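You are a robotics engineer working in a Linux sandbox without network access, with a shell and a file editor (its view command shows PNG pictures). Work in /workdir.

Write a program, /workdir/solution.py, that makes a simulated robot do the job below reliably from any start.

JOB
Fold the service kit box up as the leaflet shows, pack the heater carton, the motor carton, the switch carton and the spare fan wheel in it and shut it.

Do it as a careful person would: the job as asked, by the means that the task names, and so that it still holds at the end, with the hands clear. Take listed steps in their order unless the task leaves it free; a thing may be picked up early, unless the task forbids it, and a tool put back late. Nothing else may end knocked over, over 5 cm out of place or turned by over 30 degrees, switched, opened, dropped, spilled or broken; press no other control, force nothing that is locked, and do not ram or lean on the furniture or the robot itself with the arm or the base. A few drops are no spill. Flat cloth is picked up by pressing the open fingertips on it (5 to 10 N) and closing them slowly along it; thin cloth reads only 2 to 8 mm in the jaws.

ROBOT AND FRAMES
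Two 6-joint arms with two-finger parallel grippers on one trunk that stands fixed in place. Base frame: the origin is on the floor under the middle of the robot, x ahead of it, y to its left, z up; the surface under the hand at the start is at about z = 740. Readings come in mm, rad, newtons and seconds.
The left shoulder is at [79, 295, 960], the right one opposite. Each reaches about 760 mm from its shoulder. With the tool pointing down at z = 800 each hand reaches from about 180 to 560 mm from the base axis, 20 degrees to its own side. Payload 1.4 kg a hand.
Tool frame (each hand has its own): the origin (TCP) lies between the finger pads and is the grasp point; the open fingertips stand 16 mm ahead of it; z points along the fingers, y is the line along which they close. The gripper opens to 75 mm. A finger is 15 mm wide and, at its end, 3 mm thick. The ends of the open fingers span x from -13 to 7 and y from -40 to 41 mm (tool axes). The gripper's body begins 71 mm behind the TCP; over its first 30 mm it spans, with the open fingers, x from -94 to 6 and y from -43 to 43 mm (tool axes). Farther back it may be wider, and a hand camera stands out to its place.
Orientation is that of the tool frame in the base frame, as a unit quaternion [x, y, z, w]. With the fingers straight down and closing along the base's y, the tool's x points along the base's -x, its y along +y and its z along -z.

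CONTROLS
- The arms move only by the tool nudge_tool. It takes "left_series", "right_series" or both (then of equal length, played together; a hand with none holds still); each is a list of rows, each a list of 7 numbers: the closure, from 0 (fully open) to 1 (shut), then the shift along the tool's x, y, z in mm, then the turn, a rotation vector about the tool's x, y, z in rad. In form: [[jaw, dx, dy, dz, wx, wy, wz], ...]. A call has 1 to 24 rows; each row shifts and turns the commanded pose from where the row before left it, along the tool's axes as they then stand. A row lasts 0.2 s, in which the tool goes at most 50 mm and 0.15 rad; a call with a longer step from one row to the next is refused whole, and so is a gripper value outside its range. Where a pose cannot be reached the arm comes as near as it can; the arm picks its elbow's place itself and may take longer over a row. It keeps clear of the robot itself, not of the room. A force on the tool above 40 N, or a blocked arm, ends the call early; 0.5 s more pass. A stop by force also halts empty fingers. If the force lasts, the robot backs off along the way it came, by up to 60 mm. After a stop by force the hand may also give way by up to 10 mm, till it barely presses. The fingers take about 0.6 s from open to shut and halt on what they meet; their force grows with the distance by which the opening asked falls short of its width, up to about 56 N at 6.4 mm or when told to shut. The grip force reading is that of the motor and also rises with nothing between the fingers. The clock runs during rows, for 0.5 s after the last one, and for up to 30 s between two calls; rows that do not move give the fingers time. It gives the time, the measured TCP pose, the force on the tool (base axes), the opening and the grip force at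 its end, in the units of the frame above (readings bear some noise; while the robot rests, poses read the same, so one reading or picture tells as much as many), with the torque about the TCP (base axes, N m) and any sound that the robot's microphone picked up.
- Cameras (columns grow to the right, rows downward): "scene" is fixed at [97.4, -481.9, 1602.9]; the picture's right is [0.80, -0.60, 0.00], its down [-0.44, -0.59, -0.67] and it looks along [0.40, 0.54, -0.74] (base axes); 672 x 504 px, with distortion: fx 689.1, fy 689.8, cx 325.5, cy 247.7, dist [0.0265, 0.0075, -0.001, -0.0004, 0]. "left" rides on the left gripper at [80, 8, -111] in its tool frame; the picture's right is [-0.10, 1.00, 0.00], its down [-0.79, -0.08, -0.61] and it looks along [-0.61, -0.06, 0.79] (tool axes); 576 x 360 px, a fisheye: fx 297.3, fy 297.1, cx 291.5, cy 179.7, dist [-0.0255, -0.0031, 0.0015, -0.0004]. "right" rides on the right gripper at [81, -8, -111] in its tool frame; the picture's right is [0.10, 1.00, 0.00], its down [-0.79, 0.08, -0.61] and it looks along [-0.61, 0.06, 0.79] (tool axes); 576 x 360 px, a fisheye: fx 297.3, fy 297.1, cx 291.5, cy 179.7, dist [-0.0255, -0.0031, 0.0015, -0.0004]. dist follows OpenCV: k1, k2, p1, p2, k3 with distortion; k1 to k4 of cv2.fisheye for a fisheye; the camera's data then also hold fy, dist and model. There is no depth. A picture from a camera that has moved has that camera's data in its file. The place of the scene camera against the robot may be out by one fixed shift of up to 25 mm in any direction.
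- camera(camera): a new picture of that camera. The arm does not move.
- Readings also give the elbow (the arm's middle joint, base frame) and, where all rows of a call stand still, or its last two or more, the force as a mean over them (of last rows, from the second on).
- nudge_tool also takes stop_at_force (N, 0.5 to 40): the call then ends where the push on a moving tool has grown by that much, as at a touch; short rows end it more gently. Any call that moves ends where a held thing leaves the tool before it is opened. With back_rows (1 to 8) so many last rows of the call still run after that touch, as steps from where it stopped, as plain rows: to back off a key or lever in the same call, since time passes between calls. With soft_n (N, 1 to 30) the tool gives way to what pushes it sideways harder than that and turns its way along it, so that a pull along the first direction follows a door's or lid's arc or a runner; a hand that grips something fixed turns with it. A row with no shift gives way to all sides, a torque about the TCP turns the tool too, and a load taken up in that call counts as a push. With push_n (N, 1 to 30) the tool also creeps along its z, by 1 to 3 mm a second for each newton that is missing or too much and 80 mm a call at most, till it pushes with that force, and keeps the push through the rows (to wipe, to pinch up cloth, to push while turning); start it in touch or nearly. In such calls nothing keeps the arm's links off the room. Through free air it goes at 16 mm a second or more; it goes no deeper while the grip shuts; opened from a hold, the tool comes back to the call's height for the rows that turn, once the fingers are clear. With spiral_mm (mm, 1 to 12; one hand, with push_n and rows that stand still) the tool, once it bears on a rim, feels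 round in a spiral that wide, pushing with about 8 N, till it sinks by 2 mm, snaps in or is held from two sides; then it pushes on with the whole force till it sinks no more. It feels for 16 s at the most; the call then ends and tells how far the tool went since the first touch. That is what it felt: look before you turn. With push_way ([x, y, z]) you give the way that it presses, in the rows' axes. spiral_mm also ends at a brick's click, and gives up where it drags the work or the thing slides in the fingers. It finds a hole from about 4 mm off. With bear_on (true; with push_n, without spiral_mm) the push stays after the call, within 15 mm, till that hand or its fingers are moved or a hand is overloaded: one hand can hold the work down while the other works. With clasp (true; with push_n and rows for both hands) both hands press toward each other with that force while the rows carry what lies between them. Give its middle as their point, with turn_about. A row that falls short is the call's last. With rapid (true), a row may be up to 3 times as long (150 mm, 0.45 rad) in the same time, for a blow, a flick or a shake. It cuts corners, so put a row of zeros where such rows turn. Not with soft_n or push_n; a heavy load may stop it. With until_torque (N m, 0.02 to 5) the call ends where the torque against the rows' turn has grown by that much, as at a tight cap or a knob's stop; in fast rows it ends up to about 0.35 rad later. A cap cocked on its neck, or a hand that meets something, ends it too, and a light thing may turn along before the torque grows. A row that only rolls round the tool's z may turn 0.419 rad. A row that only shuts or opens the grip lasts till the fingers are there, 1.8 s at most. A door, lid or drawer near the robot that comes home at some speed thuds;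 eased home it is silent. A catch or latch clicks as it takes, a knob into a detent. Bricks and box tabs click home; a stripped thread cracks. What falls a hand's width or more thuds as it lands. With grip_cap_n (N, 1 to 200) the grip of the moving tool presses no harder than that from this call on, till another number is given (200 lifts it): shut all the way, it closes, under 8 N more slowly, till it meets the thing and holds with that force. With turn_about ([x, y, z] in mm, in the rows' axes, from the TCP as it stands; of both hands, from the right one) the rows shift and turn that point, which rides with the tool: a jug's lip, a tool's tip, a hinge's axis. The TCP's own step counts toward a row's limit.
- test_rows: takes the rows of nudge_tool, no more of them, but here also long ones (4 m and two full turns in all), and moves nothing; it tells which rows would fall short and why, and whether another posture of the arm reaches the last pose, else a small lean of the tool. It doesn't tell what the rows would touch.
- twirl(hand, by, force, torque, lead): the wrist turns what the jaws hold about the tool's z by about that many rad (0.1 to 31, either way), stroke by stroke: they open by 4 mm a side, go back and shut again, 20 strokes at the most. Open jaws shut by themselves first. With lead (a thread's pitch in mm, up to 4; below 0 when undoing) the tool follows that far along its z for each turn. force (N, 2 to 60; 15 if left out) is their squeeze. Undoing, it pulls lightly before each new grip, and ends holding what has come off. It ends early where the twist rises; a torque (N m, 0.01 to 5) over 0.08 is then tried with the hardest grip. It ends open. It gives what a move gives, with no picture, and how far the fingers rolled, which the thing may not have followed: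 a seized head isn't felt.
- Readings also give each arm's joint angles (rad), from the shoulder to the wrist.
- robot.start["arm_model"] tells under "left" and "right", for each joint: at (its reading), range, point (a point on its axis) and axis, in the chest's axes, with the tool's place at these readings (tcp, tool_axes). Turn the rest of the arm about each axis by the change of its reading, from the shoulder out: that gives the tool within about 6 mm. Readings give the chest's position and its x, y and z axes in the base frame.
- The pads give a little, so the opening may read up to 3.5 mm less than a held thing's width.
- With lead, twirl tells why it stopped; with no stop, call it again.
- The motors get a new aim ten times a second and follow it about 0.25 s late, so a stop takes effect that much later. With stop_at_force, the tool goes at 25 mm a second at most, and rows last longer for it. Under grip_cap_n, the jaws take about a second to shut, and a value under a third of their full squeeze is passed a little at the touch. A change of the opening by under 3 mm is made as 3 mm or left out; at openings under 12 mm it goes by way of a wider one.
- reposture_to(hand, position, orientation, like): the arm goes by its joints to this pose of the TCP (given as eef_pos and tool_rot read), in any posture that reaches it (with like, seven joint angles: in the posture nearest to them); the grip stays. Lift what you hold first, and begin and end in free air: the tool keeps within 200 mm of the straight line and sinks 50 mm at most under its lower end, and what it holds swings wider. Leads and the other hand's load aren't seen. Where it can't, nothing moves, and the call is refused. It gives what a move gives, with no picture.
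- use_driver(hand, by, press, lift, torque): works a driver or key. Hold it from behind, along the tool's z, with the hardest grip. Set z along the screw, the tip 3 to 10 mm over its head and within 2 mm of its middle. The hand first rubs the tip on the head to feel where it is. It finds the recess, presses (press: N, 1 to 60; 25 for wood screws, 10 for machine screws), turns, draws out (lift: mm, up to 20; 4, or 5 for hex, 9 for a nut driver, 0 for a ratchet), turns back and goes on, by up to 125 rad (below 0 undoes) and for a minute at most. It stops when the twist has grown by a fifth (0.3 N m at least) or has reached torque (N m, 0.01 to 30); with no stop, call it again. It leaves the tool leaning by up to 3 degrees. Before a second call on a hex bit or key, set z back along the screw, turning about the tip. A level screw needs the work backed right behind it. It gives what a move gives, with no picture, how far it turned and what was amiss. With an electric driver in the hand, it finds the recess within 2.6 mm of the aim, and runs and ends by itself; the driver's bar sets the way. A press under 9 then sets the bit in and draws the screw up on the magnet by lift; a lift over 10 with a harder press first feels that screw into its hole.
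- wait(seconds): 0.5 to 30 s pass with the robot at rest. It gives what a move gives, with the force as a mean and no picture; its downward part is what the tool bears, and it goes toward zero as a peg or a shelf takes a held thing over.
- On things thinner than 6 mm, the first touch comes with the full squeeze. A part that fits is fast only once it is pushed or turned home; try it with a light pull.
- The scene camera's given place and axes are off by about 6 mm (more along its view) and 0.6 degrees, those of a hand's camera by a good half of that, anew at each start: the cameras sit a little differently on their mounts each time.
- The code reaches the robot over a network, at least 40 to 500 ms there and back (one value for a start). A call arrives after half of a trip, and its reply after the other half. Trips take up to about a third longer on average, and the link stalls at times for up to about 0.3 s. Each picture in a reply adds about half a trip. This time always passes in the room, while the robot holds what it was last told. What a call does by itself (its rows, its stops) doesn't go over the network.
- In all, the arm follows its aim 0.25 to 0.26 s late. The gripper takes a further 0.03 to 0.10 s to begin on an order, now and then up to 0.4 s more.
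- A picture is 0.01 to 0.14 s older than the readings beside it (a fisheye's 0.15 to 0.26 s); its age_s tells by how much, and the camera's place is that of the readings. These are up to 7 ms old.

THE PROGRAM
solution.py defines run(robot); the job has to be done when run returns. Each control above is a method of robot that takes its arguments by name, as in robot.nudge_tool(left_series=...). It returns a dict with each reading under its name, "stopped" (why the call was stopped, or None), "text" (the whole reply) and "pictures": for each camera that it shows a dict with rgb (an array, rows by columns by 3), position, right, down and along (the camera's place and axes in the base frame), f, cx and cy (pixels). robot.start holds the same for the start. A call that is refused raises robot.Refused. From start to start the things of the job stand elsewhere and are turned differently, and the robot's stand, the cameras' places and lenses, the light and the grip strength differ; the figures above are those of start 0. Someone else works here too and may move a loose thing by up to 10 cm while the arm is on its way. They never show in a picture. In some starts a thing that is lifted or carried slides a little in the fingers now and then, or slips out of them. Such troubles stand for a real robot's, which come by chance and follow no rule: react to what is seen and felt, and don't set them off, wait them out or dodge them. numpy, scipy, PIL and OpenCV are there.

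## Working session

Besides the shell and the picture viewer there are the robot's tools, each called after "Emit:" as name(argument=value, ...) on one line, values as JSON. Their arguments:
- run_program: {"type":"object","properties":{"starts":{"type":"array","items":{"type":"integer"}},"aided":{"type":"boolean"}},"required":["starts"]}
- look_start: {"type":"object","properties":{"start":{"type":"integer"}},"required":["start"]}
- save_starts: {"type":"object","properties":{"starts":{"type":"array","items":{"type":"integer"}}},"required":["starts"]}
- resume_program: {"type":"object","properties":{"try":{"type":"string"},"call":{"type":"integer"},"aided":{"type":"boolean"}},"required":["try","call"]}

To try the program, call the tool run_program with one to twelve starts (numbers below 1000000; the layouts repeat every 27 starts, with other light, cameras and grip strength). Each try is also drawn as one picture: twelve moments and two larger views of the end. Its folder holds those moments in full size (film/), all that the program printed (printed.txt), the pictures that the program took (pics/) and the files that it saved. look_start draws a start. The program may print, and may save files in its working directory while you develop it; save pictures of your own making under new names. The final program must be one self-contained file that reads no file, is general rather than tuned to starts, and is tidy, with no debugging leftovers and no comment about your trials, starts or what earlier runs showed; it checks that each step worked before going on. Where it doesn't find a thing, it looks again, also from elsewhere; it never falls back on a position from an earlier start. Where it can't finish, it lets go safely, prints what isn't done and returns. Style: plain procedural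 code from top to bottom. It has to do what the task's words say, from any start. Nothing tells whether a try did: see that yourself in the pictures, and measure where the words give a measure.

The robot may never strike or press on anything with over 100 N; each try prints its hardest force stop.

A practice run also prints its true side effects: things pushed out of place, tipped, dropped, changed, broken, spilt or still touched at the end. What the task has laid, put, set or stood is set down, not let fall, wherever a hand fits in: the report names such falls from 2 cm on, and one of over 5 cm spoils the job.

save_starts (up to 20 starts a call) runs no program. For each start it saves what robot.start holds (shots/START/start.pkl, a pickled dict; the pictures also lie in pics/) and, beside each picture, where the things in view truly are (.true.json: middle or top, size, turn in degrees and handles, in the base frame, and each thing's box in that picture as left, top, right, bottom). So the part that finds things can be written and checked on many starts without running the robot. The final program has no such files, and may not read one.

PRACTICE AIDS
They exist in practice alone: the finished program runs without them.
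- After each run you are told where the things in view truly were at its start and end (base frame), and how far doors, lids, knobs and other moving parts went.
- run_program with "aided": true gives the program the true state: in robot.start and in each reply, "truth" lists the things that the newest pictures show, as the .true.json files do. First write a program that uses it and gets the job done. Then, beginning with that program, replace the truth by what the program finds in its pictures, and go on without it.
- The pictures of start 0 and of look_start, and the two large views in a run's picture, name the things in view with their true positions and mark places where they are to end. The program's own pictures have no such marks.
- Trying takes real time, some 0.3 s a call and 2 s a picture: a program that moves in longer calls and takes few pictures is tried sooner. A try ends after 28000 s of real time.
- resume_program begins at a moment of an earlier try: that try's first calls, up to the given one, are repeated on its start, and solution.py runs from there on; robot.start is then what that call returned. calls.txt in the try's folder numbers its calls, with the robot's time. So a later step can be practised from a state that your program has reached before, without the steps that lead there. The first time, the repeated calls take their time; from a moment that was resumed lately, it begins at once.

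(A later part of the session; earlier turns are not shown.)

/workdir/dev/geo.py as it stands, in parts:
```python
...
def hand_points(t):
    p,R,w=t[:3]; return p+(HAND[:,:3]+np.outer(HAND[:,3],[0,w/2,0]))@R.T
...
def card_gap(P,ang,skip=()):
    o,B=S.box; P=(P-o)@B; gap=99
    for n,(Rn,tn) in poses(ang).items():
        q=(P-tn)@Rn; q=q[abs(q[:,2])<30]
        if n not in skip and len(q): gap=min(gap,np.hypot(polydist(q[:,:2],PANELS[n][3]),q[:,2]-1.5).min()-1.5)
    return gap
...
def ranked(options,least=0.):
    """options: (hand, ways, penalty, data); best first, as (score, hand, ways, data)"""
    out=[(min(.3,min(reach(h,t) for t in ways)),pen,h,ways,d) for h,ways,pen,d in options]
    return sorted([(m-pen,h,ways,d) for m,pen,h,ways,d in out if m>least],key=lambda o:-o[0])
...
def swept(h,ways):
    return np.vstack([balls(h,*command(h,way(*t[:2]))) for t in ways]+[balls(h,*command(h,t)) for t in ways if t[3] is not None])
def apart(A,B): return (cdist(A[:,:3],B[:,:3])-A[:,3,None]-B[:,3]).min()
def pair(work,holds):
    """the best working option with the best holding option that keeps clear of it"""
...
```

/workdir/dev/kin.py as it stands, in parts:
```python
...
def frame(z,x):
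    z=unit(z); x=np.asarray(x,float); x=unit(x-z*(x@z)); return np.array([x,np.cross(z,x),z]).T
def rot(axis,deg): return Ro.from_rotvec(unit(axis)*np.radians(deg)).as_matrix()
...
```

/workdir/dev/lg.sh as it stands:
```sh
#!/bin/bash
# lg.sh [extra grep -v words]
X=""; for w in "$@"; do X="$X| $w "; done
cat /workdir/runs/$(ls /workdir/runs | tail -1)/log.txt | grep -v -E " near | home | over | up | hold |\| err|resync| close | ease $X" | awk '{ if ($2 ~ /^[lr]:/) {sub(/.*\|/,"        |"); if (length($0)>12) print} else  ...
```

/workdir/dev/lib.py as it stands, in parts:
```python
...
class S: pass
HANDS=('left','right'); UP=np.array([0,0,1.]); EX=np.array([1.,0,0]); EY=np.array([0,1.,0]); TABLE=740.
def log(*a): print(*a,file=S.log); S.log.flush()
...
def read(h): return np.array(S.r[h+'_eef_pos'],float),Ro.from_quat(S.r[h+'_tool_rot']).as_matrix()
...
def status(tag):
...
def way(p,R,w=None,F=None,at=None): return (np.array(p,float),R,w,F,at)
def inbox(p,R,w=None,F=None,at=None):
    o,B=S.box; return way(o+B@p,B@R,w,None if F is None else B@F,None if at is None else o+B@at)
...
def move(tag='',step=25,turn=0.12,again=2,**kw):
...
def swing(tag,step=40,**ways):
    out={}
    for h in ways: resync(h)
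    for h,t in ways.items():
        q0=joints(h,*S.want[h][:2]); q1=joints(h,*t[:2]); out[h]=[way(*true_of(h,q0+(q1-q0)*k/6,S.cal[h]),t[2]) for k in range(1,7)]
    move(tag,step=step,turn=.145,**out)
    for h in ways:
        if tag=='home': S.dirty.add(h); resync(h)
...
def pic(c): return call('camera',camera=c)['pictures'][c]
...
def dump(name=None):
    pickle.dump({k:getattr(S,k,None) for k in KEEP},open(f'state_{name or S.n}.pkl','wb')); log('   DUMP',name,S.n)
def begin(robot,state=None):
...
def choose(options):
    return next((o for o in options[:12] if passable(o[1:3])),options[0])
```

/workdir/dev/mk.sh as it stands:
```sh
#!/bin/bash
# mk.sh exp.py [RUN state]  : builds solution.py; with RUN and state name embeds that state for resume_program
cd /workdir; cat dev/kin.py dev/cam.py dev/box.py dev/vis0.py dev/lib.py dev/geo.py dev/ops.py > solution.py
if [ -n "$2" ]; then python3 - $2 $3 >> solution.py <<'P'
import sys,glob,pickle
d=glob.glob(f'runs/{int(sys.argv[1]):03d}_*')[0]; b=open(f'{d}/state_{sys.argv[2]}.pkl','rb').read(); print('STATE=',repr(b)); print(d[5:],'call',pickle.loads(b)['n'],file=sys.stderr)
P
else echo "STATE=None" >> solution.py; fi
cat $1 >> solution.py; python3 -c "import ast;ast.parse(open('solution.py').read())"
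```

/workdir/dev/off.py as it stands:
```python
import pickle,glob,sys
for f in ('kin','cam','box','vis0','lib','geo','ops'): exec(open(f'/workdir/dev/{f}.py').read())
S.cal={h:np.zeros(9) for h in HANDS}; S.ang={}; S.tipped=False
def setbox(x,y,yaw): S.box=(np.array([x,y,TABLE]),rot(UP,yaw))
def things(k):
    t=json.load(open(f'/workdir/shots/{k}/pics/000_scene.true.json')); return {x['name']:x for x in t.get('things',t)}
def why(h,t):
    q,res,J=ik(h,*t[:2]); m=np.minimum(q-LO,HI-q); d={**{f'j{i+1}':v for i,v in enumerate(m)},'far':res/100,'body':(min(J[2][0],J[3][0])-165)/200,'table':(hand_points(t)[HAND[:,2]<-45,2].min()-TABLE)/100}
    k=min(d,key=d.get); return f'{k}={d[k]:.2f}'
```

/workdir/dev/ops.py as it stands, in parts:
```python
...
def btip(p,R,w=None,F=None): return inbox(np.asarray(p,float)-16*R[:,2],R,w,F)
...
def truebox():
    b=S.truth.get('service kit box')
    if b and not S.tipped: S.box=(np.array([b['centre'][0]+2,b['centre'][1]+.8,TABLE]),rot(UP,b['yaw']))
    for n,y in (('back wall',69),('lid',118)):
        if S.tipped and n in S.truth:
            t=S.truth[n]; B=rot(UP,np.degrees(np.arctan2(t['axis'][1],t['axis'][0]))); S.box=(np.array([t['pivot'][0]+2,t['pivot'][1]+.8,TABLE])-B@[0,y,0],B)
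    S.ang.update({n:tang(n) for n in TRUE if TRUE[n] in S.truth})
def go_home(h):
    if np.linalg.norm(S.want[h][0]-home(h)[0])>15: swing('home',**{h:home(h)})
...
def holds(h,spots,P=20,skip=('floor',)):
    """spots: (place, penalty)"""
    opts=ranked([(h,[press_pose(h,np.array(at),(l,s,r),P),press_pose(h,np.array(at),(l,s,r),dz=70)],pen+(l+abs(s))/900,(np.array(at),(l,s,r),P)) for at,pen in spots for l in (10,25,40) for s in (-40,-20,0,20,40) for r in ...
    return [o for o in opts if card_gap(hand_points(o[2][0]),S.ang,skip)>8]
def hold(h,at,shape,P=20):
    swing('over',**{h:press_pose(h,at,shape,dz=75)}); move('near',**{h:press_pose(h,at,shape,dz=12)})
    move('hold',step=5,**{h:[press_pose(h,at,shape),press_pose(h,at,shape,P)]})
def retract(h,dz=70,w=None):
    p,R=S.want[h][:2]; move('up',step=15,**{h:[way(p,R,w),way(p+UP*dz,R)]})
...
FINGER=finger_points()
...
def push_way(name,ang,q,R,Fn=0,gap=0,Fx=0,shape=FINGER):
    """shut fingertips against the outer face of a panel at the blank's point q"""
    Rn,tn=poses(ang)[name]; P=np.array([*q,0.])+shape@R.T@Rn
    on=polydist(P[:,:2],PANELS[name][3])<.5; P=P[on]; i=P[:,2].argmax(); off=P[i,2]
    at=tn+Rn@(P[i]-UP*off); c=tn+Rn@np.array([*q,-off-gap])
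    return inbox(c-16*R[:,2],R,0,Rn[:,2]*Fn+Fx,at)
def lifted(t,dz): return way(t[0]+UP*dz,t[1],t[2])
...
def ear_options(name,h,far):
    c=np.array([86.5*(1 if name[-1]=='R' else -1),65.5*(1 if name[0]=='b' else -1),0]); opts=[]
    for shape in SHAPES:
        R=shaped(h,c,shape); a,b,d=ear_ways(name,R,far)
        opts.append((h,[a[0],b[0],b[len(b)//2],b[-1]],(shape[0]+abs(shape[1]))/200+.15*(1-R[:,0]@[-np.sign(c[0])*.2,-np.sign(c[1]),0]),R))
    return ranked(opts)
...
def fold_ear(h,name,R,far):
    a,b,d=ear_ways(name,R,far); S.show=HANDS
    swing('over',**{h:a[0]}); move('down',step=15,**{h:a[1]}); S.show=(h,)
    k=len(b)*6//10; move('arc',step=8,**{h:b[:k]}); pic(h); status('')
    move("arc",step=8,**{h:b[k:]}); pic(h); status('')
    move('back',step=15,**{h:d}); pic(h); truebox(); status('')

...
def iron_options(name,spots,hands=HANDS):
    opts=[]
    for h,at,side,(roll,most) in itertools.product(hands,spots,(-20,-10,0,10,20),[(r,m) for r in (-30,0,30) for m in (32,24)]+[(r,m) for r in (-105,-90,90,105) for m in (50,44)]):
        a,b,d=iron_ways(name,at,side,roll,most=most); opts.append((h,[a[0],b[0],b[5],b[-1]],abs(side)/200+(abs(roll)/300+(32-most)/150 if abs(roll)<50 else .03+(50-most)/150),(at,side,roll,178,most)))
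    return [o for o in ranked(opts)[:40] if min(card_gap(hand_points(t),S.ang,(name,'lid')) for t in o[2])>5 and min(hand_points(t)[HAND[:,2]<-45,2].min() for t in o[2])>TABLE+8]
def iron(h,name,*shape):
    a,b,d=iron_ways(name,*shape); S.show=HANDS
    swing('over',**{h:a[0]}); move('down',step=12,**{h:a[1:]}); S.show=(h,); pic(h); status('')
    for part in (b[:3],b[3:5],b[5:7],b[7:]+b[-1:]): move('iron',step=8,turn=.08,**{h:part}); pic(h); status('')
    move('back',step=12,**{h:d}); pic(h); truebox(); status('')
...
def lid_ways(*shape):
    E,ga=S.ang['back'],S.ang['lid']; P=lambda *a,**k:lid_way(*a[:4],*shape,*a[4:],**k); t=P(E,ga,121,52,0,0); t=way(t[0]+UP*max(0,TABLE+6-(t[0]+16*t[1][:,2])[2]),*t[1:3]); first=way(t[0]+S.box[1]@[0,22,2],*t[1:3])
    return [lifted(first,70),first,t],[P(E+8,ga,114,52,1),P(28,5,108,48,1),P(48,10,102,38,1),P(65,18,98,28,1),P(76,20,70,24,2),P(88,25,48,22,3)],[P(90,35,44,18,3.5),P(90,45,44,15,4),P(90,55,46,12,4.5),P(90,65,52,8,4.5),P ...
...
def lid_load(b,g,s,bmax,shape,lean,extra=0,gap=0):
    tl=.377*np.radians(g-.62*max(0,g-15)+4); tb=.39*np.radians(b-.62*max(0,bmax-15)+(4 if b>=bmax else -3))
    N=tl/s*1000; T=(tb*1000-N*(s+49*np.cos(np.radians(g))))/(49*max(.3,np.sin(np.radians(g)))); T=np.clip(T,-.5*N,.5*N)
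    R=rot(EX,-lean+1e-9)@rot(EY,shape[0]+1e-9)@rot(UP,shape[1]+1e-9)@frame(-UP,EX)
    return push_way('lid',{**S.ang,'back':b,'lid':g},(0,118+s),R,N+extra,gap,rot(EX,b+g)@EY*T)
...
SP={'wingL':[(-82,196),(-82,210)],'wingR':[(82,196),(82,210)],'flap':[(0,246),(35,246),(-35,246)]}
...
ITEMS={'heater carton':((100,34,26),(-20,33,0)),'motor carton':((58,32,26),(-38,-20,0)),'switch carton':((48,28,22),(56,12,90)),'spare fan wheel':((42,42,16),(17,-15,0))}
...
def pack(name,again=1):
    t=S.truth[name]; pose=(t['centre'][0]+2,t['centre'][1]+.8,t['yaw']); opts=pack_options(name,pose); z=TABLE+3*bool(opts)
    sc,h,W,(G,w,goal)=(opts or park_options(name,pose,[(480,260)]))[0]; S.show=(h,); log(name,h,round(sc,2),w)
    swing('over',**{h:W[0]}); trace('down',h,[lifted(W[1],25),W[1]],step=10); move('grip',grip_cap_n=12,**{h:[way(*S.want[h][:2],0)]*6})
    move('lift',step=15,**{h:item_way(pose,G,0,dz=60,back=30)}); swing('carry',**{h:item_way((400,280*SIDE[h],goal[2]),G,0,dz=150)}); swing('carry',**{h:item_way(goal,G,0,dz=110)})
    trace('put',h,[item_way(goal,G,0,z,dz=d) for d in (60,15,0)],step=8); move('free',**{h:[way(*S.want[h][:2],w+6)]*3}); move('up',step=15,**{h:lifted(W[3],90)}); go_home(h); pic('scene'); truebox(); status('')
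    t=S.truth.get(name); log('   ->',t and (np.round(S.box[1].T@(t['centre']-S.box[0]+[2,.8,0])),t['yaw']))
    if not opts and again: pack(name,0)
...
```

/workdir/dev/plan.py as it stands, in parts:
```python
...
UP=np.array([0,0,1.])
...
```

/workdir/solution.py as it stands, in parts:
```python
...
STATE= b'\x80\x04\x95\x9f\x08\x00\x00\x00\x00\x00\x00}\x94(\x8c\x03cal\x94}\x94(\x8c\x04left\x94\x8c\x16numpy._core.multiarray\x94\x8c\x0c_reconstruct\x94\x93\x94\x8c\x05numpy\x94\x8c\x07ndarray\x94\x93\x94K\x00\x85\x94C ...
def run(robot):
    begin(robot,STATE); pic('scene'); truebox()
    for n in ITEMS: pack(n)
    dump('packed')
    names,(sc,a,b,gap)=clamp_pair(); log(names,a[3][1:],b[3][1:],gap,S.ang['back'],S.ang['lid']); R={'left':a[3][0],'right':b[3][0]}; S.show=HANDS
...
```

Emit:
resume_program(try="075_start5", call=511, aided=true)

```text
start 5: the program ran to its end; ended at 1187 s after 92 calls; force stops 0; side effects: svc box lid is still touched; picture: runs/080_start5/film.png
truly, at the start (base frame, mm): service kit box middle [423.0, 6.0, 741.0], turned 172.0 degrees; heater carton middle [442.0, 275.0, 753.0], turned 2.0 degrees; service kit box inside top [422.0, 4.0, 743.0], turned 172.0 degrees; motor carton middle [692.0, 149.0, 753.0], turned -20.0 degrees; switch carton middle [465.0, -357.0, 751.0], turned -180.0 degrees; spare fan wheel middle [513.0, -282.0, 748.0], turned -163.0 degrees; service kit box right side middle [312.0, 20.0, 741.0], turned to 0.0 degrees (shut 90.0, open 0.0); service kit box right front ear middle [325.0, 114.0, 741.0], turned to -0.0 degrees (shut 90.0, open 0.0); service kit box right lid wing middle [299.0, -165.0, 741.0], turned to 0.0 degrees (shut 90.0, open 0.0); service kit box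 right back ear middle [300.0, -72.0, 741.0], turned to 0.0 degrees (shut 90.0, open 0.0); service kit box lid middle [399.0, -175.0, 741.0], turned to -0.0 degrees (shut 90.0, open 0.0); service kit box back wall middle [410.0, -87.0, 741.0], turned to -0.0 degrees (shut 90.0, open 0.0); service kit box front wall middle [435.0, 99.0, 741.0], turned to -0.0 degrees (shut 90.0, open 0.0); service kit box wall top middle [439.0, 126.0, 741.0], turned to -0.0 degrees (shut 90.0, open 0.0); service kit box lid flap middle [388.0, -258.0, 741.0], turned to 0.0 degrees (shut 90.0, open 0.0); service kit box inner wall middle [442.0, 153.0, 741.0], turned to -0.0 degrees (shut 90.0, open 0.0)
truly, at the end (base frame, mm): service kit box middle [253.0, -13.0, 742.0], turned -65.0 degrees; heater carton middle [273.0, 19.0, 759.0], turned -65.0 degrees; service kit box inside top [255.0, -13.0, 744.0], turned -65.0 degrees; motor carton middle [222.0, 14.0, 752.0], turned -65.0 degrees; switch carton middle [286.0, -59.0, 759.0], turned -155.0 degrees; spare fan wheel middle [246.0, -35.0, 750.0], turned -97.0 degrees; service kit box left lid wing middle [319.0, 121.0, 848.0], turned to 72.3 degrees (shut 90.0, open 0.0); service kit box right side middle [286.0, -92.0, 772.0], turned to 89.1 degrees (shut 90.0, open 0.0); service kit box lid middle [369.0, 47.0, 843.0], turned to 19.6 degrees (shut 90.0, open 0.0); service kit box right back ear middle [333.0, -40.0, 778.0], turned to 92.6 degrees (shut 90.0, open 0.0); service kit box left back ear middle [284.0, 68.0, 771.0], turned to 90.6 degrees (shut 90.0, open 0.0); service kit box right lid wing middle [395.0, -41.0, 858.0], turned to 61.1 degrees (shut 90.0, open 0.0); service kit box back wall middle [331.0, 24.0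, 768.0], turned to 37.9 degrees (shut 90.0, open 0.0); service kit box lid flap middle [379.0, 56.0, 914.0], turned to 73.6 degrees (shut 90.0, open 0.0); service kit box left side middle [214.0, 65.0, 761.0], turned to 90.3 degrees (shut 90.0, open 0.0); service kit box wall top middle [187.0, -41.0, 782.0], turned to 88.2 degrees (shut 90.0, open 0.0)
truly, parts that move: service kit box right side turns from 90 (shut) to 0 (open) degrees: 0 at the start, 0 to 89.1 on the way, 89.1 at the end; service kit box right front ear turns from 90 (shut) to 0 (open) degrees: -0 at the start, -0 to 89.6 on the way, 89.6 at the end; service kit box right lid wing turns from 90 (shut) to 0 (open) degrees: 0 at the start, 0 to 61.9 on the way, 61.1 at the end; service kit box right back ear turns from 90 (shut) to 0 (open) degrees: 0 at the start, 0 to 92.8 on the way, 92.6 at the end; service kit box lid turns from 90 (shut) to 0 (open) degrees: -0 at the start, -0 to 28.9 on the way, 19.6 at the end; service kit box back wall turns from 90 (shut) to 0 (open) degrees: -0 at the start, -0 to 64.3 on the way, 37.9 at the end; service kit box front wall turns from 90 (shut) to 0 (open) degrees: -0 at the start, -0 to 89.4 on the way, 89.4 at the end; service kit box wall top turns from 90 (shut) to 0 (open) degrees: -0 at the start, -0 to 88.2 on the way, 88.2 at the end
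```

```bash
cd /workdir; N=60 dev/lg.sh put down grip lift carry free
```

```text
heater carton left 0.3 34
   -> (array([-20.,  31.,  16.]), -90.0)
motor carton left 0.02 32
   -> (array([-38., -18.,  16.]), -90.0)
switch carton right 0.27 48
   -> (array([55., 11., 14.]), -180.0)
spare fan wheel right 0.3 42
   -> (array([ 17., -18.,  11.]), -122.0)
   DUMP packed 572
{'left': 'wingL', 'right': 'wingR'} (46, 0, -30) (46, 0, -150) 107.20821472134483 32.7 17.9
        | ERR [-2, 1, 3] [1, 0, 5]
#575 clamp l:[-85,145,112] e[8,-4,2] F[0,1,0] o0 g0 r:[80,143,115] e[-13,-7,6] F[2,2,0] o0 g22 | 362 4 741 y-88 t0 l=20 bwl=46
        | ERR [9, -4, 0] [-14, -7, 2]
#577 clamp l:[-79,145,116] e[14,-6,5] F[0,-1,-1] o0 g0 r:[75,146,121] e[-22,-7,12] F[1,-2,1] o0 g22 | 362 5 741 y-88 t0 l=21 bwl=47
        | ERR [9, -3, 3] [-13, -2, 7]
#579 clamp l:[-77,150,118] e[18,-3,8] F[-1,0,1] o0 g0 r:[75,149,115] e[-27,-6,11] F[0,-3,1] o0 g22 |  bwl=46
        | ERR [7, 2, 4] [-8, 1, 1]
#581 shut l:[-83,123,105] e[18,-11,-11] F[0,9,-1] o0 g0 r:[84,120,100] e[-23,-16,-13] F[0,3,-1] o0 g22 | 362 4 741 y-88 t0 l=24 bwl=51
        | ERR [1, -8, -18] [-1, -11, -23]
#583 shut l:[-85,109,126] e[16,-9,-10] F[0,3,-2] o0 g0 r:[83,110,129] e[-22,-10,-7] F[1,1,0] o0 g22 | 360 5 742 y-87 t0 bwl=58
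        | ERR [-1, 0, -5] [-1, 2, -2]
#585 shut l:[-87,88,135] e[13,-5,-7] F[0,3,0] o0 g0 r:[86,87,137] e[-20,-7,-3] F[1,7,-2] o0 g22 | 346 1 741 y-83 t0 l=25
        | ERR [-3, 3, 2] [2, 3, 4]
#587 shut l:[-87,61,138] e[12,-2,0] F[0,2,0] o0 g0 r:[88,62,137] e[-17,-3,2] F[2,2,-1] o0 g23 | 342 1 741 y-82 t0 l=28 bwl=64
        | ERR [-2, 4, 8] [4, 5, 5]
#589 shut l:[-85,32,129] e[12,-2,4] F[-1,2,0] o0 g0 r:[86,33,130] e[-16,-2,6] F[2,2,-1] o0 g22 | 315 3 741 y-80 t0 rlw=62 l=29 bwl=64
        | ERR [-1, 2, 6] [2, 3, 6]
#591 shut l:[-85,11,116] e[12,-1,7] F[-1,2,0] o0 g0 r:[85,8,117] e[-15,-4,9] F[0,1,-1] o0 g22 | 287 3 741 y-75 t0 rlw=61 l=27 bwl=60
        | ERR [-1, 1, 4] [1, -1, 5]
#593 shut l:[-84,-6,102] e[12,-2,7] F[0,1,0] o0 g0 r:[84,-4,104] e[-16,-3,12] F[1,1,0] o0 g22 | 269 -6 741 y-70 t0 l=25 bwl=55
        | ERR [0, -1, 2] [0, 1, 5]
#595 shut l:[-85,-12,90] e[11,0,10] F[0,2,1] o0 g0 r:[85,-14,88] e[-15,-3,12] F[1,1,0] o0 g23 | 265 -6 741 y-68 t0 
        | ERR [-1, 2, 3] [1, 0, 1]
#597 shut l:[-86,-22,75] e[10,-3,9] F[-1,1,0] o0 g0 r:[85,-20,75] e[-15,-3,12] F[0,0,0] o0 g22 | 254 -13 742 y-65 t9 l=21 bwl=41
        | ERR [-1, -2, 0] [0, 0, 0]
#599 shut l:[-84,-24,64] e[11,-3,8] F[-1,0,2] o0 g0 r:[85,-23,65] e[-14,-3,11] F[0,0,0] o0 g22 |  bwl=40
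        | ERR [0, -1, -1] [1, 0, -1]
   DUMP in 600
#601 open l:[-102,-24,64] e[2,-2,-1] F[0,-1,0] o0 g0 r:[101,-24,66] e[-2,-2,0] F[0,0,-2] o0 g22 | 253 -13 742 y-65 t8 l=20 bwl=38
#602 wait l:[-102,-24,64] e[2,-2,-1] F[0,0,-1] o0 g0 r:[101,-24,66] e[-2,-2,0] F[-1,-1,-1] o0 g22
```

```bash
cd /workdir; ls runs/073*/ | head -20; for r in 058 061 064 073 075; do f=$(ls runs/$r*/*.py 2>/dev/null | head -1); echo "== $r $f"; [ -n "$f" ] && sed -n '/^STATE=/,$p' $f | tail -n +2 | cut -c1-330; done
```

```text
calls.txt
film
film.png
log.txt
pics
printed.txt
solution.py
state_ears.pkl
state_fork.pkl
state_in.pkl
state_shut.pkl
== 058 runs/058_start5/solution.py
SP={'wingL':[(-82,196)],'wingR':[(82,196),(82,210)],'flap':[(0,246),(35,246),(-35,246)]}
def run(robot):
    begin(robot,STATE); F,K='left','right'; S.tipped=False; go_home(K); pic('scene'); truebox(); S.ang['back']=28
    k=choose(holds(F,[((0,-15,3),0)])); hold(F,*k[3])
    n='flap'; S.ang['back']=0; o=choose(scoops(n,SP[n],[K])); log(n,o[1],o[3]); ratchet(K,n,*o[3],high=70); retract(K,50); pic(K); pic('scene'); truebox(); status(''); dump('flap_up')
    for n in ('flap','wingR'):
        o=choose(iron_options(n,SP[n],[K])); log('iron',n,o[0],o[3],S.ang['back']); iron(K,n,*o[3]); pic('scene'); truebox(); status(''); dump(n)
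    retract(F,90); go_home(F); go_home(K); pic('scene'); truebox(); status(''); dump('open')
== 061 runs/061_start5/solution.py
def run(robot):
    begin(robot,STATE); F,K='left','right'
    w,k=pair(iron_options('wingL',[(-82,196),(-82,212)],[K]),holds(F,[((x,-35,3),0) for x in (-40,0,40)])); log(w[3]); hold(F,*k[3])
    iron(K,'wingL',*w[3]); pic('scene'); truebox(); status(''); dump('wingL')
    retract(F,90); go_home(F); go_home(K); pic('scene'); truebox(); status(''); dump('open')
    k=choose(stop_options(F)); swing('over',**{F:k[2][0]}); move('down',step=12,**{F:k[2][1]}); move('stop',step=5,**{F:k[2][2]})
    o=choose(lid_options(K)); log(o[0],o[3]); a,b,c=lid_ways(*o[3]); S.show=(K,)
    swing('over',**{K:a[0]}); move('down',step=8,**{K:a[1]}); move('under',step=5,**{K:a[2]}); pic(K); status('')
    for t in (b[:2],b[2:4],b[4:]): move('raise',step=10,**{K:t}); pic(K); status('')
    dump('up')
    for t in c: move('shut',step=6,**{K:[t,t]}); pic('scene'); status('')
    move('press',step=6,**{K:[lid_way(90,90,105,0,*o[3],15)]*4}); pic('scene'); status(''); dump('shut')
    retract(K,90); wait(2); go_home(K); retract(F,90); go_home(F); pic('scene'); status('')
== 064 runs/064_start5/solution.py
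def run(robot):
    begin(robot,STATE); F,K='left','right'; retract(F,90); go_home(F); truebox()
    w,k=pair(twist_options('flap',[(0,246)],[K]),holds(F,[((x,-25,3),0) for x in (-40,0,40)])); hold(F,*k[3])
    at,R0,_=w[3]; P=lambda *a,**k:twist_way('flap',at,R0,*a,**k); S.show=(K,)
    swing('over',**{K:P(85,40,back=60)}); move('down',step=12,**{K:P(85,40)}); move('grip',grip_cap_n=200,**{K:[P(85,0)]*5})
    for a in (60,50,40,30):
        move('untwist',step=12,turn=.09,**{K:[P(a,0,5)]*3}); pic(K); status('')
        move('free',step=12,turn=.09,**{K:[P(75,0),P(75,34),P(75,34),P(75,34)]}); pic(K); status('')
        if tang('flap')<73: break
        move('grip',**{K:[P(75,0)]*5})
    move('grip',**{K:[P(75,0)]*5}); move('twist',step=12,turn=.09,**{K:[P(102,0,3)]*2}); move('free',step=12,turn=.09,**{K:[P(90,0),P(90,34),P(90,34),P(90,34)]})
    move('out',step=12,grip_cap_n=200,**{K:P(90,34,back=60)}); pic(K); truebox(); status(''); dump('flap')
    o=choose(lid_options(K)); sh=o[3]; a,b,c=lid_ways(*sh)
    swing('over',**{K:a[0]}); move('down',step=8,**{K:a[1]}); move('under',step=5,**{K:a[2]}); pic(K); status('')
    W=[lid_load(*x[:3],0,sh,x[3]) for x in ((14,4,114,52),(30,8,110,48),(48,13,106,40),(65,20,100,34),(80,20,95,30),(88,20,90,30))]
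    for t in (W[:3],W[3:]): move('raise',step=10,**{K:t}); pic(K); status('')
    first=way(*lid_load(44,11,108,0,sh,42,0,25)[:3]); move('back',step=12,**{K:[way(*t[:3]) for t in W[-2:1:-1]]+[first]})
    retract(F,90); pic('scene'); truebox(); status('')
    k=choose(fork_options(F)); fs=k[3]; S.show=(F,); swing('over',**{F:k[2][0]}); move('fork',step=10,**{F:k[2][1]}); trace('fork',F,[k[2][2]]*2,step=8); pic(F); status(''); pic('scene'); truebox(); dump('fork'); S.show=(K,)
    W=[lid_load(*x[:3],90,sh,*x[3:]) for x in ((52,13,108,38),(65,22,106,28),(78,34,104,20),(88,48,102,14),(88,60,100,10,2),(86,70,100,8,4),(86,78,100,6,5),(86,82,100,4,5),(88,88,100,4,3),(90,91,100,4,3))]
    for i,t in enumerate(W):
        move('shut',step=8,**{K:[t]*2}); pic('scene'); status('')
        if i==7: dump('in'); S.show=HANDS; move('out',step=8,**{F:[fork_way(fs,24,22),fork_way(fs,24,70)]})
    move('press',step=6,**{K:[lid_load(90,91,100,90,sh,4,12)]*4}); pic('scene'); status(''); dump('shut'); S.show=HANDS
    retract(K,40); wait(2); pic('scene'); status('')
== 073 runs/073_start5/solution.py
def run(robot):
    begin(robot,STATE); F,K='left','right'; S.dirty={K}; resync(K)
    for n in ('bearR','bearL'):
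        w,k=pair(sorted(sum([ear_options(n,h,172) for h in HANDS],[]),key=lambda o:-o[0]),sorted(sum([holds(h,[((x,y,3),0) for x in (-45,0,45) for y in (-35,0)]) for h in HANDS],[]),key=lambda o:-o[0])); hold(k[1],*k[3]); fold_ear(w[1],n,w[3],172); retract(k[1],90); go_home(F); go_home(K); pic('scene'); truebox(); status('')
    dump('ears')
    k=choose([k for k in holds(F,[((0,-25,3),0),((0,-10,3),.05)]) if (S.box[1].T@k[2][0][1])[1,2]>.35 and abs((S.box[1].T@k[2][0][1])[0,2])<.25]); hold(F,*k[3]); S.show=(K,)
    sh=(10,0); a,b,c=lid_ways(*sh)
    swing('over',**{K:a[0]}); move('down',step=8,**{K:a[1]}); move('under',step=5,**{K:a[2]}); pic(K); status('')
    W=[lid_load(*x[:3],0,sh,x[3]) for x in ((14,8,114,52),(30,12,110,48),(48,15,106,40),(65,20,100,34),(78,22,95,30))]
    for t in (W[:3],W[3:]): move('raise',step=10,**{K:t}); pic(K); status('')
    first=way(*lid_load(38,11,108,0,sh,42,0,25)[:3]); move('back',step=12,**{K:[way(*t[:3]) for t in W[-2:1:-1]]+[first]})
    retract(F,90); pic('scene'); truebox(); status('')
    k=choose(fork_options(F)); fs=k[3]; S.show=(F,); swing('over',**{F:k[2][0]}); move('fork',step=10,**{F:k[2][1]}); trace('fork',F,[k[2][2]]*2,step=8); pic(F); status(''); pic('scene'); truebox(); log(fs); dump('fork'); S.show=(K,)
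    W=[lid_load(*x[:3],90,sh,*x[3:]) for x in ((52,13,108,38),(65,22,106,28),(78,34,104,20),(88,48,102,14,2),(88,60,100,10,4),(86,70,100,8,5),(86,78,100,6,5),(86,82,100,4,5),(88,88,100,4,4),(90,91,100,4,6))]
    for i,t in enumerate(W):
        move('shut',step=8,**{K:[t]*2}); pic('scene'); status('')
        if 4<=i<=7:
            p,R,w=S.want[F][:3]; move('wiggle',step=12,**{F:[way(p+S.box[1][:,0]*d,R,w) for d in (12,-12,12,-12,0)]}); pic('scene'); status('')
        if i==7: dump('in'); S.show=HANDS; move('out',step=8,**{F:[fork_way(fs,24,22),fork_way(fs,24,70)]}); S.show=(K,)
    move('press',step=6,**{K:[lid_load(90,91,100,90,sh,4,12)]*4}); pic('scene'); status(''); dump('shut'); S.show=HANDS
    retract(K,30); wait(2); pic('scene'); status('')
== 075 runs/075_start5/solution.py
def run(robot):
    begin(robot,STATE); F,K='left','right'
    k=choose([k for k in holds(F,[((0,-25,3),0),((0,-10,3),.05)]) if (S.box[1].T@k[2][0][1])[1,2]>.35 and abs((S.box[1].T@k[2][0][1])[0,2])<.25]); hold(F,*k[3]); S.show=(K,)
    sh=(10,0); a,b,c=lid_ways(*sh)
    swing('over',**{K:a[0]}); move('down',step=8,**{K:a[1]}); move('under',step=5,**{K:a[2]}); pic(K); status('')
    W=[lid_load(*x[:3],0,sh,x[3]) for x in ((14,8,114,52),(30,12,110,48),(48,15,106,40),(62,30,100,34),(72,38,100,28),(81,44,100,24))]
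    for t in (W[:3],W[3:]): move('raise',step=10,**{K:t}); pic(K); status('')
    first=way(*lid_load(38,16,108,0,sh,42,0,25)[:3]); move('back',step=12,**{K:[way(*t[:3]) for t in W[-3:1:-1]]+[first]})
    retract(F,90); retract(K,90); go_home(F); go_home(K); pic('scene'); truebox(); status('')
    h=shift_box((360,0,270)); retract(h,60); pic(h); truebox(); go_home(h); pic('scene'); truebox(); status(''); log(S.ang['back'],S.ang['lid'],list(S.truth)); dump('turned')
    names,(sc,a,b,gap)=clamp_pair(); log(names,a[3][1:],b[3][1:],gap); R={'left':a[3][0],'right':b[3][0]}; S.show=HANDS
    swing('over',left=a[2][0],right=b[2][0]); shift={h:np.zeros(3) for h in HANDS}; trace2('down',{'left':a[2][1:2],'right':b[2][1:2]},shift,step=10); b0,g0=S.ang['back'],S.ang['lid']
    for th in (75,88,97): trace2('clamp',{h:[wing_way(names[h],b0,g0,max(th,S.ang[names[h]]),R[h])]*2 for h in HANDS},shift,step=4); pic('left'); status('')
    for x in SHUT:
        if x[0]+x[1]>b0+g0+5: trace2('shut',{h:[wing_way(names[h],*x,97,R[h],1)]*2 for h in HANDS},shift,step=6); pic('scene'); status(''); pic('left'); status('')
    dump('in')
    move('open',step=6,**{h:[wing_way(names[h],*x,88,R[h],1,-0),way(*wing_way(names[h],*x,88,R[h],0,15)[:3])] for h in HANDS}); wait(2); pic('scene'); status('')
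```

```bash
cd /workdir; for r in 067 068; do f=$(ls runs/$r*/*.py 2>/dev/null | head -1); echo "== $r $f"; sed -n '/^STATE=/,$p' $f | tail -n +2 | cut -c1-300; done; grep -n -B3 -A1 "DUMP" runs/067*/log.txt | cut -c1-170 | head -30
```

```text
== 067 runs/067_start5/solution.py
def run(robot):
    begin(robot,STATE); F,K='left','right'; S.n=323; S.tipped=False; S.cmd[F]=read(F); S.want[F]=way(*now(F)); S.jaw[F]=.6; S.dirty={F}
    go_home(F); go_home(K); pic('scene'); truebox(); status('')
    held=False; go_home(shift_box((395,55,181))); pic('scene'); truebox(); status(''); dump('seated')
    for n in ('wingL','wingR','flap'):
        if not held:
            w,k=pair(scoops(n,SP[n],[K]),holds(F,[((x,-35,3),0) for x in (-40,0,40)])); hold(F,*k[3]); held=True
        o=choose(scoops(n,SP[n],[K])); log(n,o[1],o[3]); ratchet(K,n,*o[3],goal=60); pic(K); truebox(); status('')
    dump('three')
    o=choose(twist_options('flap',SP['flap'],[K])); at,R0,far=o[3]; log(o[0],at,far); P=lambda *a,**k:flap_way(at,R0,*a,**k); f=S.ang['flap']+8
    swing('over',**{K:P(0,0,f,40,60)}); move('down',step=12,**{K:P(0,0,f,40)}); move('grip',grip_cap_n=40,**{K:[P(0,0,f,0)]*5})
    move('twist',step=12,turn=.09,**{K:[P(0,0,x,0,F=-UP*4) for x in (105,130,far,far)]}); pic(K); status('')
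    move('back',step=12,turn=.1,**{K:[P(0,0,120,0,F=-UP*2),P(0,0,85,0)]})
    move('lift',step=12,turn=.1,**{K:[P(15,4,80,0),P(30,7,75,0),P(45,10,70,0),P(45,10,70,0)]}); pic(K); status('')
    move('lower',step=12,turn=.1,**{K:[P(30,5,75,0),P(18,3,80,0),P(18,3,80,34),P(18,3,80,34)]}); move('out',step=12,grip_cap_n=200,**{K:P(18,3,80,34,60)}); pic(K); truebox(); status(''); dump('lifted')
== 068 runs/068_start5/solution.py
def run(robot):
    begin(robot,STATE); F,K='left','right'; S.dirty=set(); retract(F,90); go_home(F); resync(K)
    o=choose(twist_options('flap',SP['flap'],[K])); at,R0,far=o[3]; far=152; log(o[0],at,far); P=lambda *a,**k:flap_way(at,R0,*a,**k); f=S.ang['flap']+8; S.show=(K,)
    swing('over',**{K:P(4,13,f,40,60)}); move('down',step=12,**{K:P(4,13,f,40)}); move('grip',grip_cap_n=40,**{K:[P(4,13,f,0)]*5})
    move('twist',step=12,turn=.09,**{K:[P(0,0,x,0,F=-UP*4) for x in (105,130,far,far)]}); pic(K); status('')
    move('back',step=12,turn=.1,**{K:[P(0,0,120,0,F=-UP*2),P(4,6,85,0),P(4,6,85,34),P(4,6,85,34)]}); move('out',step=12,grip_cap_n=200,**{K:P(4,6,85,34,60)}); pic(K); pic('scene'); truebox(); status(''); dump('twisted')
    k=choose([k for k in holds(F,[((0,-40,3),0)]) if k[3][1][0]>=25 and (S.box[1].T@k[2][0][1])[1,2]>.4]); hold(F,*k[3]); S.show=(K,)
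    sh=(10,0); a,b,c=lid_ways(*sh)
    swing('over',**{K:a[0]}); move('down',step=8,**{K:a[1]}); move('under',step=5,**{K:a[2]}); pic(K); status('')
    W=[lid_load(*x[:3],0,sh,x[3]) for x in ((14,8,114,52),(30,12,110,48),(48,15,106,40),(65,20,100,34),(78,22,95,30))]
    for t in (W[:3],W[3:]): move('raise',step=10,**{K:t}); pic(K); status('')
    first=way(*lid_load(38,11,108,0,sh,42,0,25)[:3]); move('back',step=12,**{K:[way(*t[:3]) for t in W[-2:1:-1]]+[first]})
    retract(F,90); pic('scene'); truebox(); status('')
    k=choose(fork_options(F)); fs=k[3]; S.show=(F,); swing('over',**{F:k[2][0]}); move('fork',step=10,**{F:k[2][1]}); trace('fork',F,[k[2][2]]*2,step=8); pic(F); status(''); pic('scene'); truebox(); log(fs); dump('fork'); S.show=(K,)
    W=[lid_load(*x[:3],90,sh,*x[3:]) for x in ((52,13,108,38),(65,22,106,28),(78,34,104,20),(88,48,102,14,2),(88,60,100,10,4),(86,70,100,8,5),(86,78,100,6,5),(86,82,100,4,5),(88,88,100,4,4),(90,91,100,4,6))]
    for i,t in enumerate(W):
        move('shut',step=8,**{K:[t]*2}); pic('scene'); status('')
        if 4<=i<=7:
            p,R,w=S.want[F][:3]; move('wiggle',step=12,**{F:[way(p+S.box[1][:,0]*d,R,w) for d in (12,-12,12,-12,0)]}); pic('scene'); status('')
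        if i==7: dump('in'); S.show=HANDS; move('out',step=8,**{F:[fork_way(fs,24,22),fork_way(fs,24,70)]}); S.show=(K,)
    move('press',step=6,**{K:[lid_load(90,91,100,90,sh,4,12)]*4}); pic('scene'); status(''); dump('shut'); S.show=HANDS
    retract(K,30); wait(2); pic('scene'); status('')
10-#333 free l:[95,-88,88] e[1,0,-2] F[-2,4,-2] o30 g0 |  
11-#334 home l:[90,-276,175] e[0,0,1] F[-1,0,-1] o75 g0 |  
12-#335  l:[90,-276,175] e[0,0,1] F[-1,0,-1] o75 g0 |  
13:   DUMP seated 335
14-   pair 0.4 0.27 right 0.27 (array([  0, -35,   3]), (10, 20, 55), 20) 90.0
--
103-      >> the right forearm leant on something, up to 5 N
104-#414 up r:[35,264,80] e[0,1,-2] F[0,0,-2] o50 g0 |  
105-#415  r:[35,264,80] e[0,1,-2] F[0,0,-2] o50 g0 |  
106:   DUMP three 415
107-     no: right hand would fall short: row 6 (row 6: the arm would meet the other arm; short by 12.0 mm and 0.192 rad; no clear posture reaches the last pose fr
--
131-#436 lower r:[36,243,85] e[1,14,1] F[-1,-1,0] o34 g0 | 393 53 741 y180 t0 wt=88 lf=66 l=13 lbe=78
132-#437 out r:[43,242,143] e[0,25,1] F[-1,1,-2] o34 g0 |  bwl=4
133-#438  r:[43,242,143] e[0,25,1] F[-1,1,-2] o34 g0 |  
134:   DUMP lifted 438
```

```bash
cd /workdir
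cat >> dev/ops.py <<'E'
def back_way(b,g,lean,shape,bmax=80,k=1,gap=0,s=50,stop=0,more=0):
    """the front finger's tip on the lid, the other behind the back wall"""
    Q=rot(EX,-lean+1e-9); R=Q@rot(EY,shape[0]+1e-9)@frame(-UP,EX*shape[1]); d=Q@EY; o,B=S.box
    N=(380*np.radians(g-.6*max(0,g-25)+7)+more)/s*k; one=np.c_[FINGER[:,0],np.where(FINGER[:,1]*(R[:,1]@d)<0,FINGER[:,1],0),FINGER[:,2]]
    t=push_way('lid',{**S.ang,'back':b,'lid':g},(0,118+s),R,N,gap,shape=one); a=B.T@(t[0]-o)+16*R[:,2]; m=np.array([0,np.sin(np.radians(b)),-np.cos(np.radians(b))])
    w=np.clip((2.5-(a-[0,69,1.5])@m)/(d@m),45,72)
    return inbox(a+d*w/2-16*R[:,2],R,w,B.T@t[3]-EY*stop,(a*N+(a+d*w)*stop)/(N+stop+1e-9))
OVER=((42,16,48),(54,19,44),(66,24,42),(78,31,40),(87,40,40),(89,52,38),(89,61,36),(89,67,34))
def back_options(h):
    return ranked([(h,[lifted(back_way(33,15,50,sh,k=0,gap=30),80),back_way(33,15,50,sh,k=0,gap=30)]+[back_way(*x,sh) for x in OVER[::3]]+[back_way(89,75,32,sh,stop=8)],abs(sh[0])/200,sh) for sh in itertools.product((-20,-10,0,10,20),(1,-1))])
def front_R(shape,lean): return rot(EX,lean)@rot(EY,shape+1e-9)@frame(-UP,EY)
def foot_way(shape,dy=0,dz=0,P=0): return btip([0,-76-dy,4+dz],front_R(shape,38),50,-UP*P)
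def tuck_way(shape,g,th,gap=0,k=1,down=0,d=21):
    R=front_R(shape,48); r=d/np.sin(np.radians(th)); f=S.ang['flap']
    t=push_way('flap',{**S.ang,'back':89,'lid':g,'flap':th},(0,246+r),R,k*350*np.radians(max(0,th-f+14*(th>f)))/r,gap,-UP*down); return way(t[0],t[1],50,*t[3:])
def front_options(h):
    return ranked([(h,[foot_way(sh,15,80),foot_way(sh,P=8),tuck_way(sh,67,106),tuck_way(sh,77,100)],abs(sh)/200,sh) for sh in (-20,-10,0,10,20)])
E
cat > dev/e1.py <<'E'
def run(robot):
    begin(robot,STATE); F,K='left','right'; retract(F,90); go_home(F); go_home(K); pic('scene'); truebox()
    for n in ('bearR','bearL'):
        w,k=pair(sorted(sum([ear_options(n,h,172) for h in HANDS],[]),key=lambda o:-o[0]),sorted(sum([holds(h,[((x,y,3),0) for x in (-45,0,45) for y in (-35,0)]) for h in HANDS],[]),key=lambda o:-o[0])); hold(k[1],*k[3]); fold_ear(w[1],n,w[3],172); retract(k[1],90); go_home(F); go_home(K); pic('scene'); truebox(); status('')
    dump('ears')
    for n in ('wingR','wingL'):
        w,k=pair(iron_options(n,SP[n],[K]),holds(F,[((x,-35,3),0) for x in (-40,0,40)])); log(w[3]); hold(F,*k[3])
        iron(K,n,*w[3]); retract(F,90); go_home(F); go_home(K); pic('scene'); truebox(); status('')
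    dump('ironed')
    k=choose([k for k in holds(F,[((0,-25,3),0),((0,-10,3),.05)]) if (S.box[1].T@k[2][0][1])[1,2]>.35 and abs((S.box[1].T@k[2][0][1])[0,2])<.25]); hold(F,*k[3]); S.show=(K,)
    sh=(10,0); a,b,c=lid_ways(*sh)
    swing('over',**{K:a[0]}); move('down',step=8,**{K:a[1]}); move('under',step=5,**{K:a[2]}); pic(K); status('')
    W=[lid_load(*x[:3],0,sh,x[3]) for x in ((14,8,114,52),(30,12,110,48),(48,15,106,40),(62,22,100,34),(76,26,100,28),(86,28,100,24))]
    for t in (W[:3],W[3:]): move('raise',step=10,**{K:t}); pic(K); status('')
    first=way(*lid_load(38,16,108,0,sh,42,0,25)[:3]); move('back',step=12,**{K:[way(*t[:3]) for t in W[-3:1:-1]]+[first]})
    retract(F,90); retract(K,90); go_home(F); go_home(K); pic('scene'); truebox(); status('')
    for n in list(ITEMS)[:2]: pack(n,0)
    dump('packed')
E
python3 - <<'P'
exec(open('/workdir/dev/off.py').read())
setbox(395,55,181); S.ang={'sideL':88,'sideR':88,'fearL':90,'fearR':90,'bearL':91,'bearR':91,'front':89,'top':90,'inner':90,'back':38,'lid':12,'flap':66,'wingL':99,'wingR':99}
k=back_options('right'); f=front_options('left'); print([(round(o[0],2),o[3]) for o in k],[(round(o[0],2),o[3]) for o in f])
sh=k[0][3]
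for x in OVER: t=back_way(*x,sh); print(x,np.round(S.box[1].T@(t[0]-S.box[0])),round(t[2]),np.round(S.box[1].T@t[3],1),round(card_gap(hand_points(t),{**S.ang,'back':x[0],'lid':x[1]}),1),round(apart(swept('right',[t]),swept('left',[foot_way(f[0][3],P=8),tuck_way(f[0][3],67,106)]))),round(card_gap(hand_points(foot_way(f[0][3])),{**S.ang,'back':x[0],'lid':x[1]},('front','floor','inner','top')),1))
for g,th in ((67,66),(67,90),(68,106),(77,100)): t=tuck_way(f[0][3],g,th); print(np.round(S.box[1].T@(t[0]+16*t[1][:,2]-S.box[0])),np.round(S.box[1].T@t[3],1),round(card_gap(hand_points(t),{**S.ang,'back':89,'lid':g,'flap':th},('flap',)),1))
P
dev/mk.sh dev/e1.py 67 three
```

```text
[(np.float64(0.24), (0, 1)), (np.float64(0.18), (10, 1)), (np.float64(0.18), (-10, 1)), (np.float64(0.1), (20, 1)), (np.float64(0.03), (-20, 1))] [(np.float64(0.15), 0), (np.float64(0.02), -10), (np.float64(0.02), 10)]
(42, 16, 48) [  0. 164.  67.] 45 [ 0.  -2.6  1.6] -0.2 152 5.1
(54, 19, 44) [  0. 144.  84.] 45 [-0.  -3.3  1. ] -0.2 128 5.1
(66, 24, 42) [  0. 120.  93.] 45 [ 0.  -4.1  0. ] -0.1 103 5.1
(78, 31, 40) [ 0. 93. 95.] 45 [ 0.  -4.3 -1.5] -0.1 79 5.1
(87, 40, 40) [ 0. 71. 89.] 45 [ 0. -4. -3.] -0.0 64 5.1
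(89, 52, 38) [ 0. 62. 80.] 51 [ 0.  -3.6 -4.4] -0.0 63 5.1
(89, 61, 36) [ 0. 59. 73.] 56 [-0.  -3.1 -5.3] 0.0 63 5.1
(89, 67, 34) [ 0. 57. 69.] 57 [ 0.  -2.6 -5.9] -0.0 58 5.1
[  0. -66.  89.] [0. 0. 0.] 16.7
[  0. -58.  85.] [-0.  10.1 -4.5] 14.8
[  0. -55.  79.] [-0.  15.  -1.8] 13.9
[  0. -60.  61.] [-0.  13.7 -1. ] 3.2067_start5 call 415
```

Emit:
resume_program(try="067_start5", call=415, aided=true)

```text
start 5: the program ran to its end; ended at 1119 s after 139 calls; force stops 0; side effects: none; picture: runs/081_start5/film.png
truly, at the start (base frame, mm): service kit box middle [423.0, 6.0, 741.0], turned 172.0 degrees; heater carton middle [442.0, 275.0, 753.0], turned 2.0 degrees; service kit box inside top [422.0, 4.0, 743.0], turned 172.0 degrees; motor carton middle [692.0, 149.0, 753.0], turned -20.0 degrees; switch carton middle [465.0, -357.0, 751.0], turned -180.0 degrees; spare fan wheel middle [513.0, -282.0, 748.0], turned -163.0 degrees; service kit box right side middle [312.0, 20.0, 741.0], turned to 0.0 degrees (shut 90.0, open 0.0); service kit box right front ear middle [325.0, 114.0, 741.0], turned to -0.0 degrees (shut 90.0, open 0.0); service kit box right lid wing middle [299.0, -165.0, 741.0], turned to 0.0 degrees (shut 90.0, open 0.0); service kit box right back ear middle [300.0, -72.0, 741.0], turned to 0.0 degrees (shut 90.0, open 0.0); service kit box lid middle [399.0, -175.0, 741.0], turned to -0.0 degrees (shut 90.0, open 0.0); service kit box back wall middle [410.0, -87.0, 741.0], turned to -0.0 degrees (shut 90.0, open 0.0); service kit box front wall middle [435.0, 99.0, 741.0], turned to -0.0 degrees (shut 90.0, open 0.0); service kit box wall top middle [439.0, 126.0, 741.0], turned to -0.0 degrees (shut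 90.0, open 0.0); service kit box lid flap middle [388.0, -258.0, 741.0], turned to 0.0 degrees (shut 90.0, open 0.0); service kit box inner wall middle [442.0, 153.0, 741.0], turned to -0.0 degrees (shut 90.0, open 0.0)
truly, at the end (base frame, mm): service kit box middle [393.0, 57.0, 741.0], turned 180.0 degrees; heater carton middle [410.0, 24.0, 756.0], turned 0.0 degrees; service kit box inside top [393.0, 56.0, 743.0], turned 180.0 degrees; motor carton middle [433.0, 77.0, 756.0], turned -1.0 degrees; switch carton middle [465.0, -357.0, 751.0], turned -180.0 degrees; spare fan wheel middle [514.0, -288.0, 748.0], turned -168.0 degrees; service kit box lid flap middle [392.0, -201.0, 757.0], turned to 51.3 degrees (shut 90.0, open 0.0); service kit box right lid wing middle [312.0, -127.0, 760.0], turned to 97.5 degrees (shut 90.0, open 0.0); service kit box right front ear middle [336.0, 124.0, 766.0], turned to 89.6 degrees (shut 90.0, open 0.0); service kit box wall top middle [394.0, 123.0, 791.0], turned to 88.7 degrees (shut 90.0, open 0.0); service kit box front wall middle [394.0, 127.0, 766.0], turned to 89.4 degrees (shut 90.0, open 0.0); service kit box inner wall middle [394.0, 120.0, 767.0], turned to 90.4 degrees (shut 90.0, open 0.0); service kit box lid middle [392.0, -125.0, 742.0], turned to -0.0 degrees (shut 90.0, open 0.0); service kit box left lid wing middle [471.0, -128.0, 760.0], turned to 98.7 degrees (shut 90.0, open 0.0); service kit box right side middle [306.0, 58.0, 766.0], turned to 89.1 degrees (shut 90.0, open 0.0); service kit box back wall middle [393.0, -36.0, 742.0], turned to 0.0 degrees (shut 90.0, open 0.0)
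truly, parts that move: service kit box right side turns from 90 (shut) to 0 (open) degrees: 0 at the start, 0 to 89.4 on the way, 89.1 at the end; service kit box right front ear turns from 90 (shut) to 0 (open) degrees: -0 at the start, -0 to 89.6 on the way, 89.6 at the end; service kit box right lid wing turns from 90 (shut) to 0 (open) degrees: 0 at the start, 0 to 172 on the way, 97.5 at the end; service kit box right back ear turns from 90 (shut) to 0 (open) degrees: 0 at the start, 0 to 172 on the way, 92.8 at the end; service kit box lid turns from 90 (shut) to 0 (open) degrees: -0 at the start, -0 to -0 on the way, -0 at the end; service kit box back wall turns from 90 (shut) to 0 (open) degrees: -0 at the start, -0.5 to -0 on the way, 0 at the end; service kit box front wall turns from 90 (shut) to 0 (open) degrees: -0 at the start, -0 to 89.4 on the way, 89.4 at the end; service kit box wall top turns from 90 (shut) to 0 (open) degrees: -0 at the start, -0 to 88.9 on the way, 88.7 at the end
```

```bash
cd /workdir; N=70 dev/lg.sh put down grip lift carry free arc back iron
```

```text
   pair 0.18 0.1 right 0.25 (array([-45,   0,   3]), (25, -20, 0), 20) 27.0
   pair 0.18 0.08 right 0.29 (array([45,  0,  3]), (10, 0, 105), 20) 39.0
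   DUMP ears 458
   pair 0.03 -0.05 right 0.27 (array([-40, -35,   3]), (10, 20, 55), 20) 48.0
((82, 196), 0, -90, 178, 44)
   pair 0.2 0.11 right 0.27 (array([-40, -35,   3]), (10, 20, 55), 20) 31.0
((-82, 210), -10, -105, 178, 50)
   DUMP ironed 504
#511 under r:[-1,239,10] e[-1,1,4] F[0,0,2] o0 g0 |  lf=32
#513 raise r:[0,150,134] e[0,-4,3] F[2,0,-1] o0 g0
#515 raise r:[0,26,149] e[0,-8,6] F[3,2,0] o0 g0
heater carton left 0.25 34
   -> (array([-17.,  33.,  16.]), 0.0)
motor carton left 0.02 32
   -> (array([-40., -20.,  16.]), -1.0)
   DUMP packed 554
```

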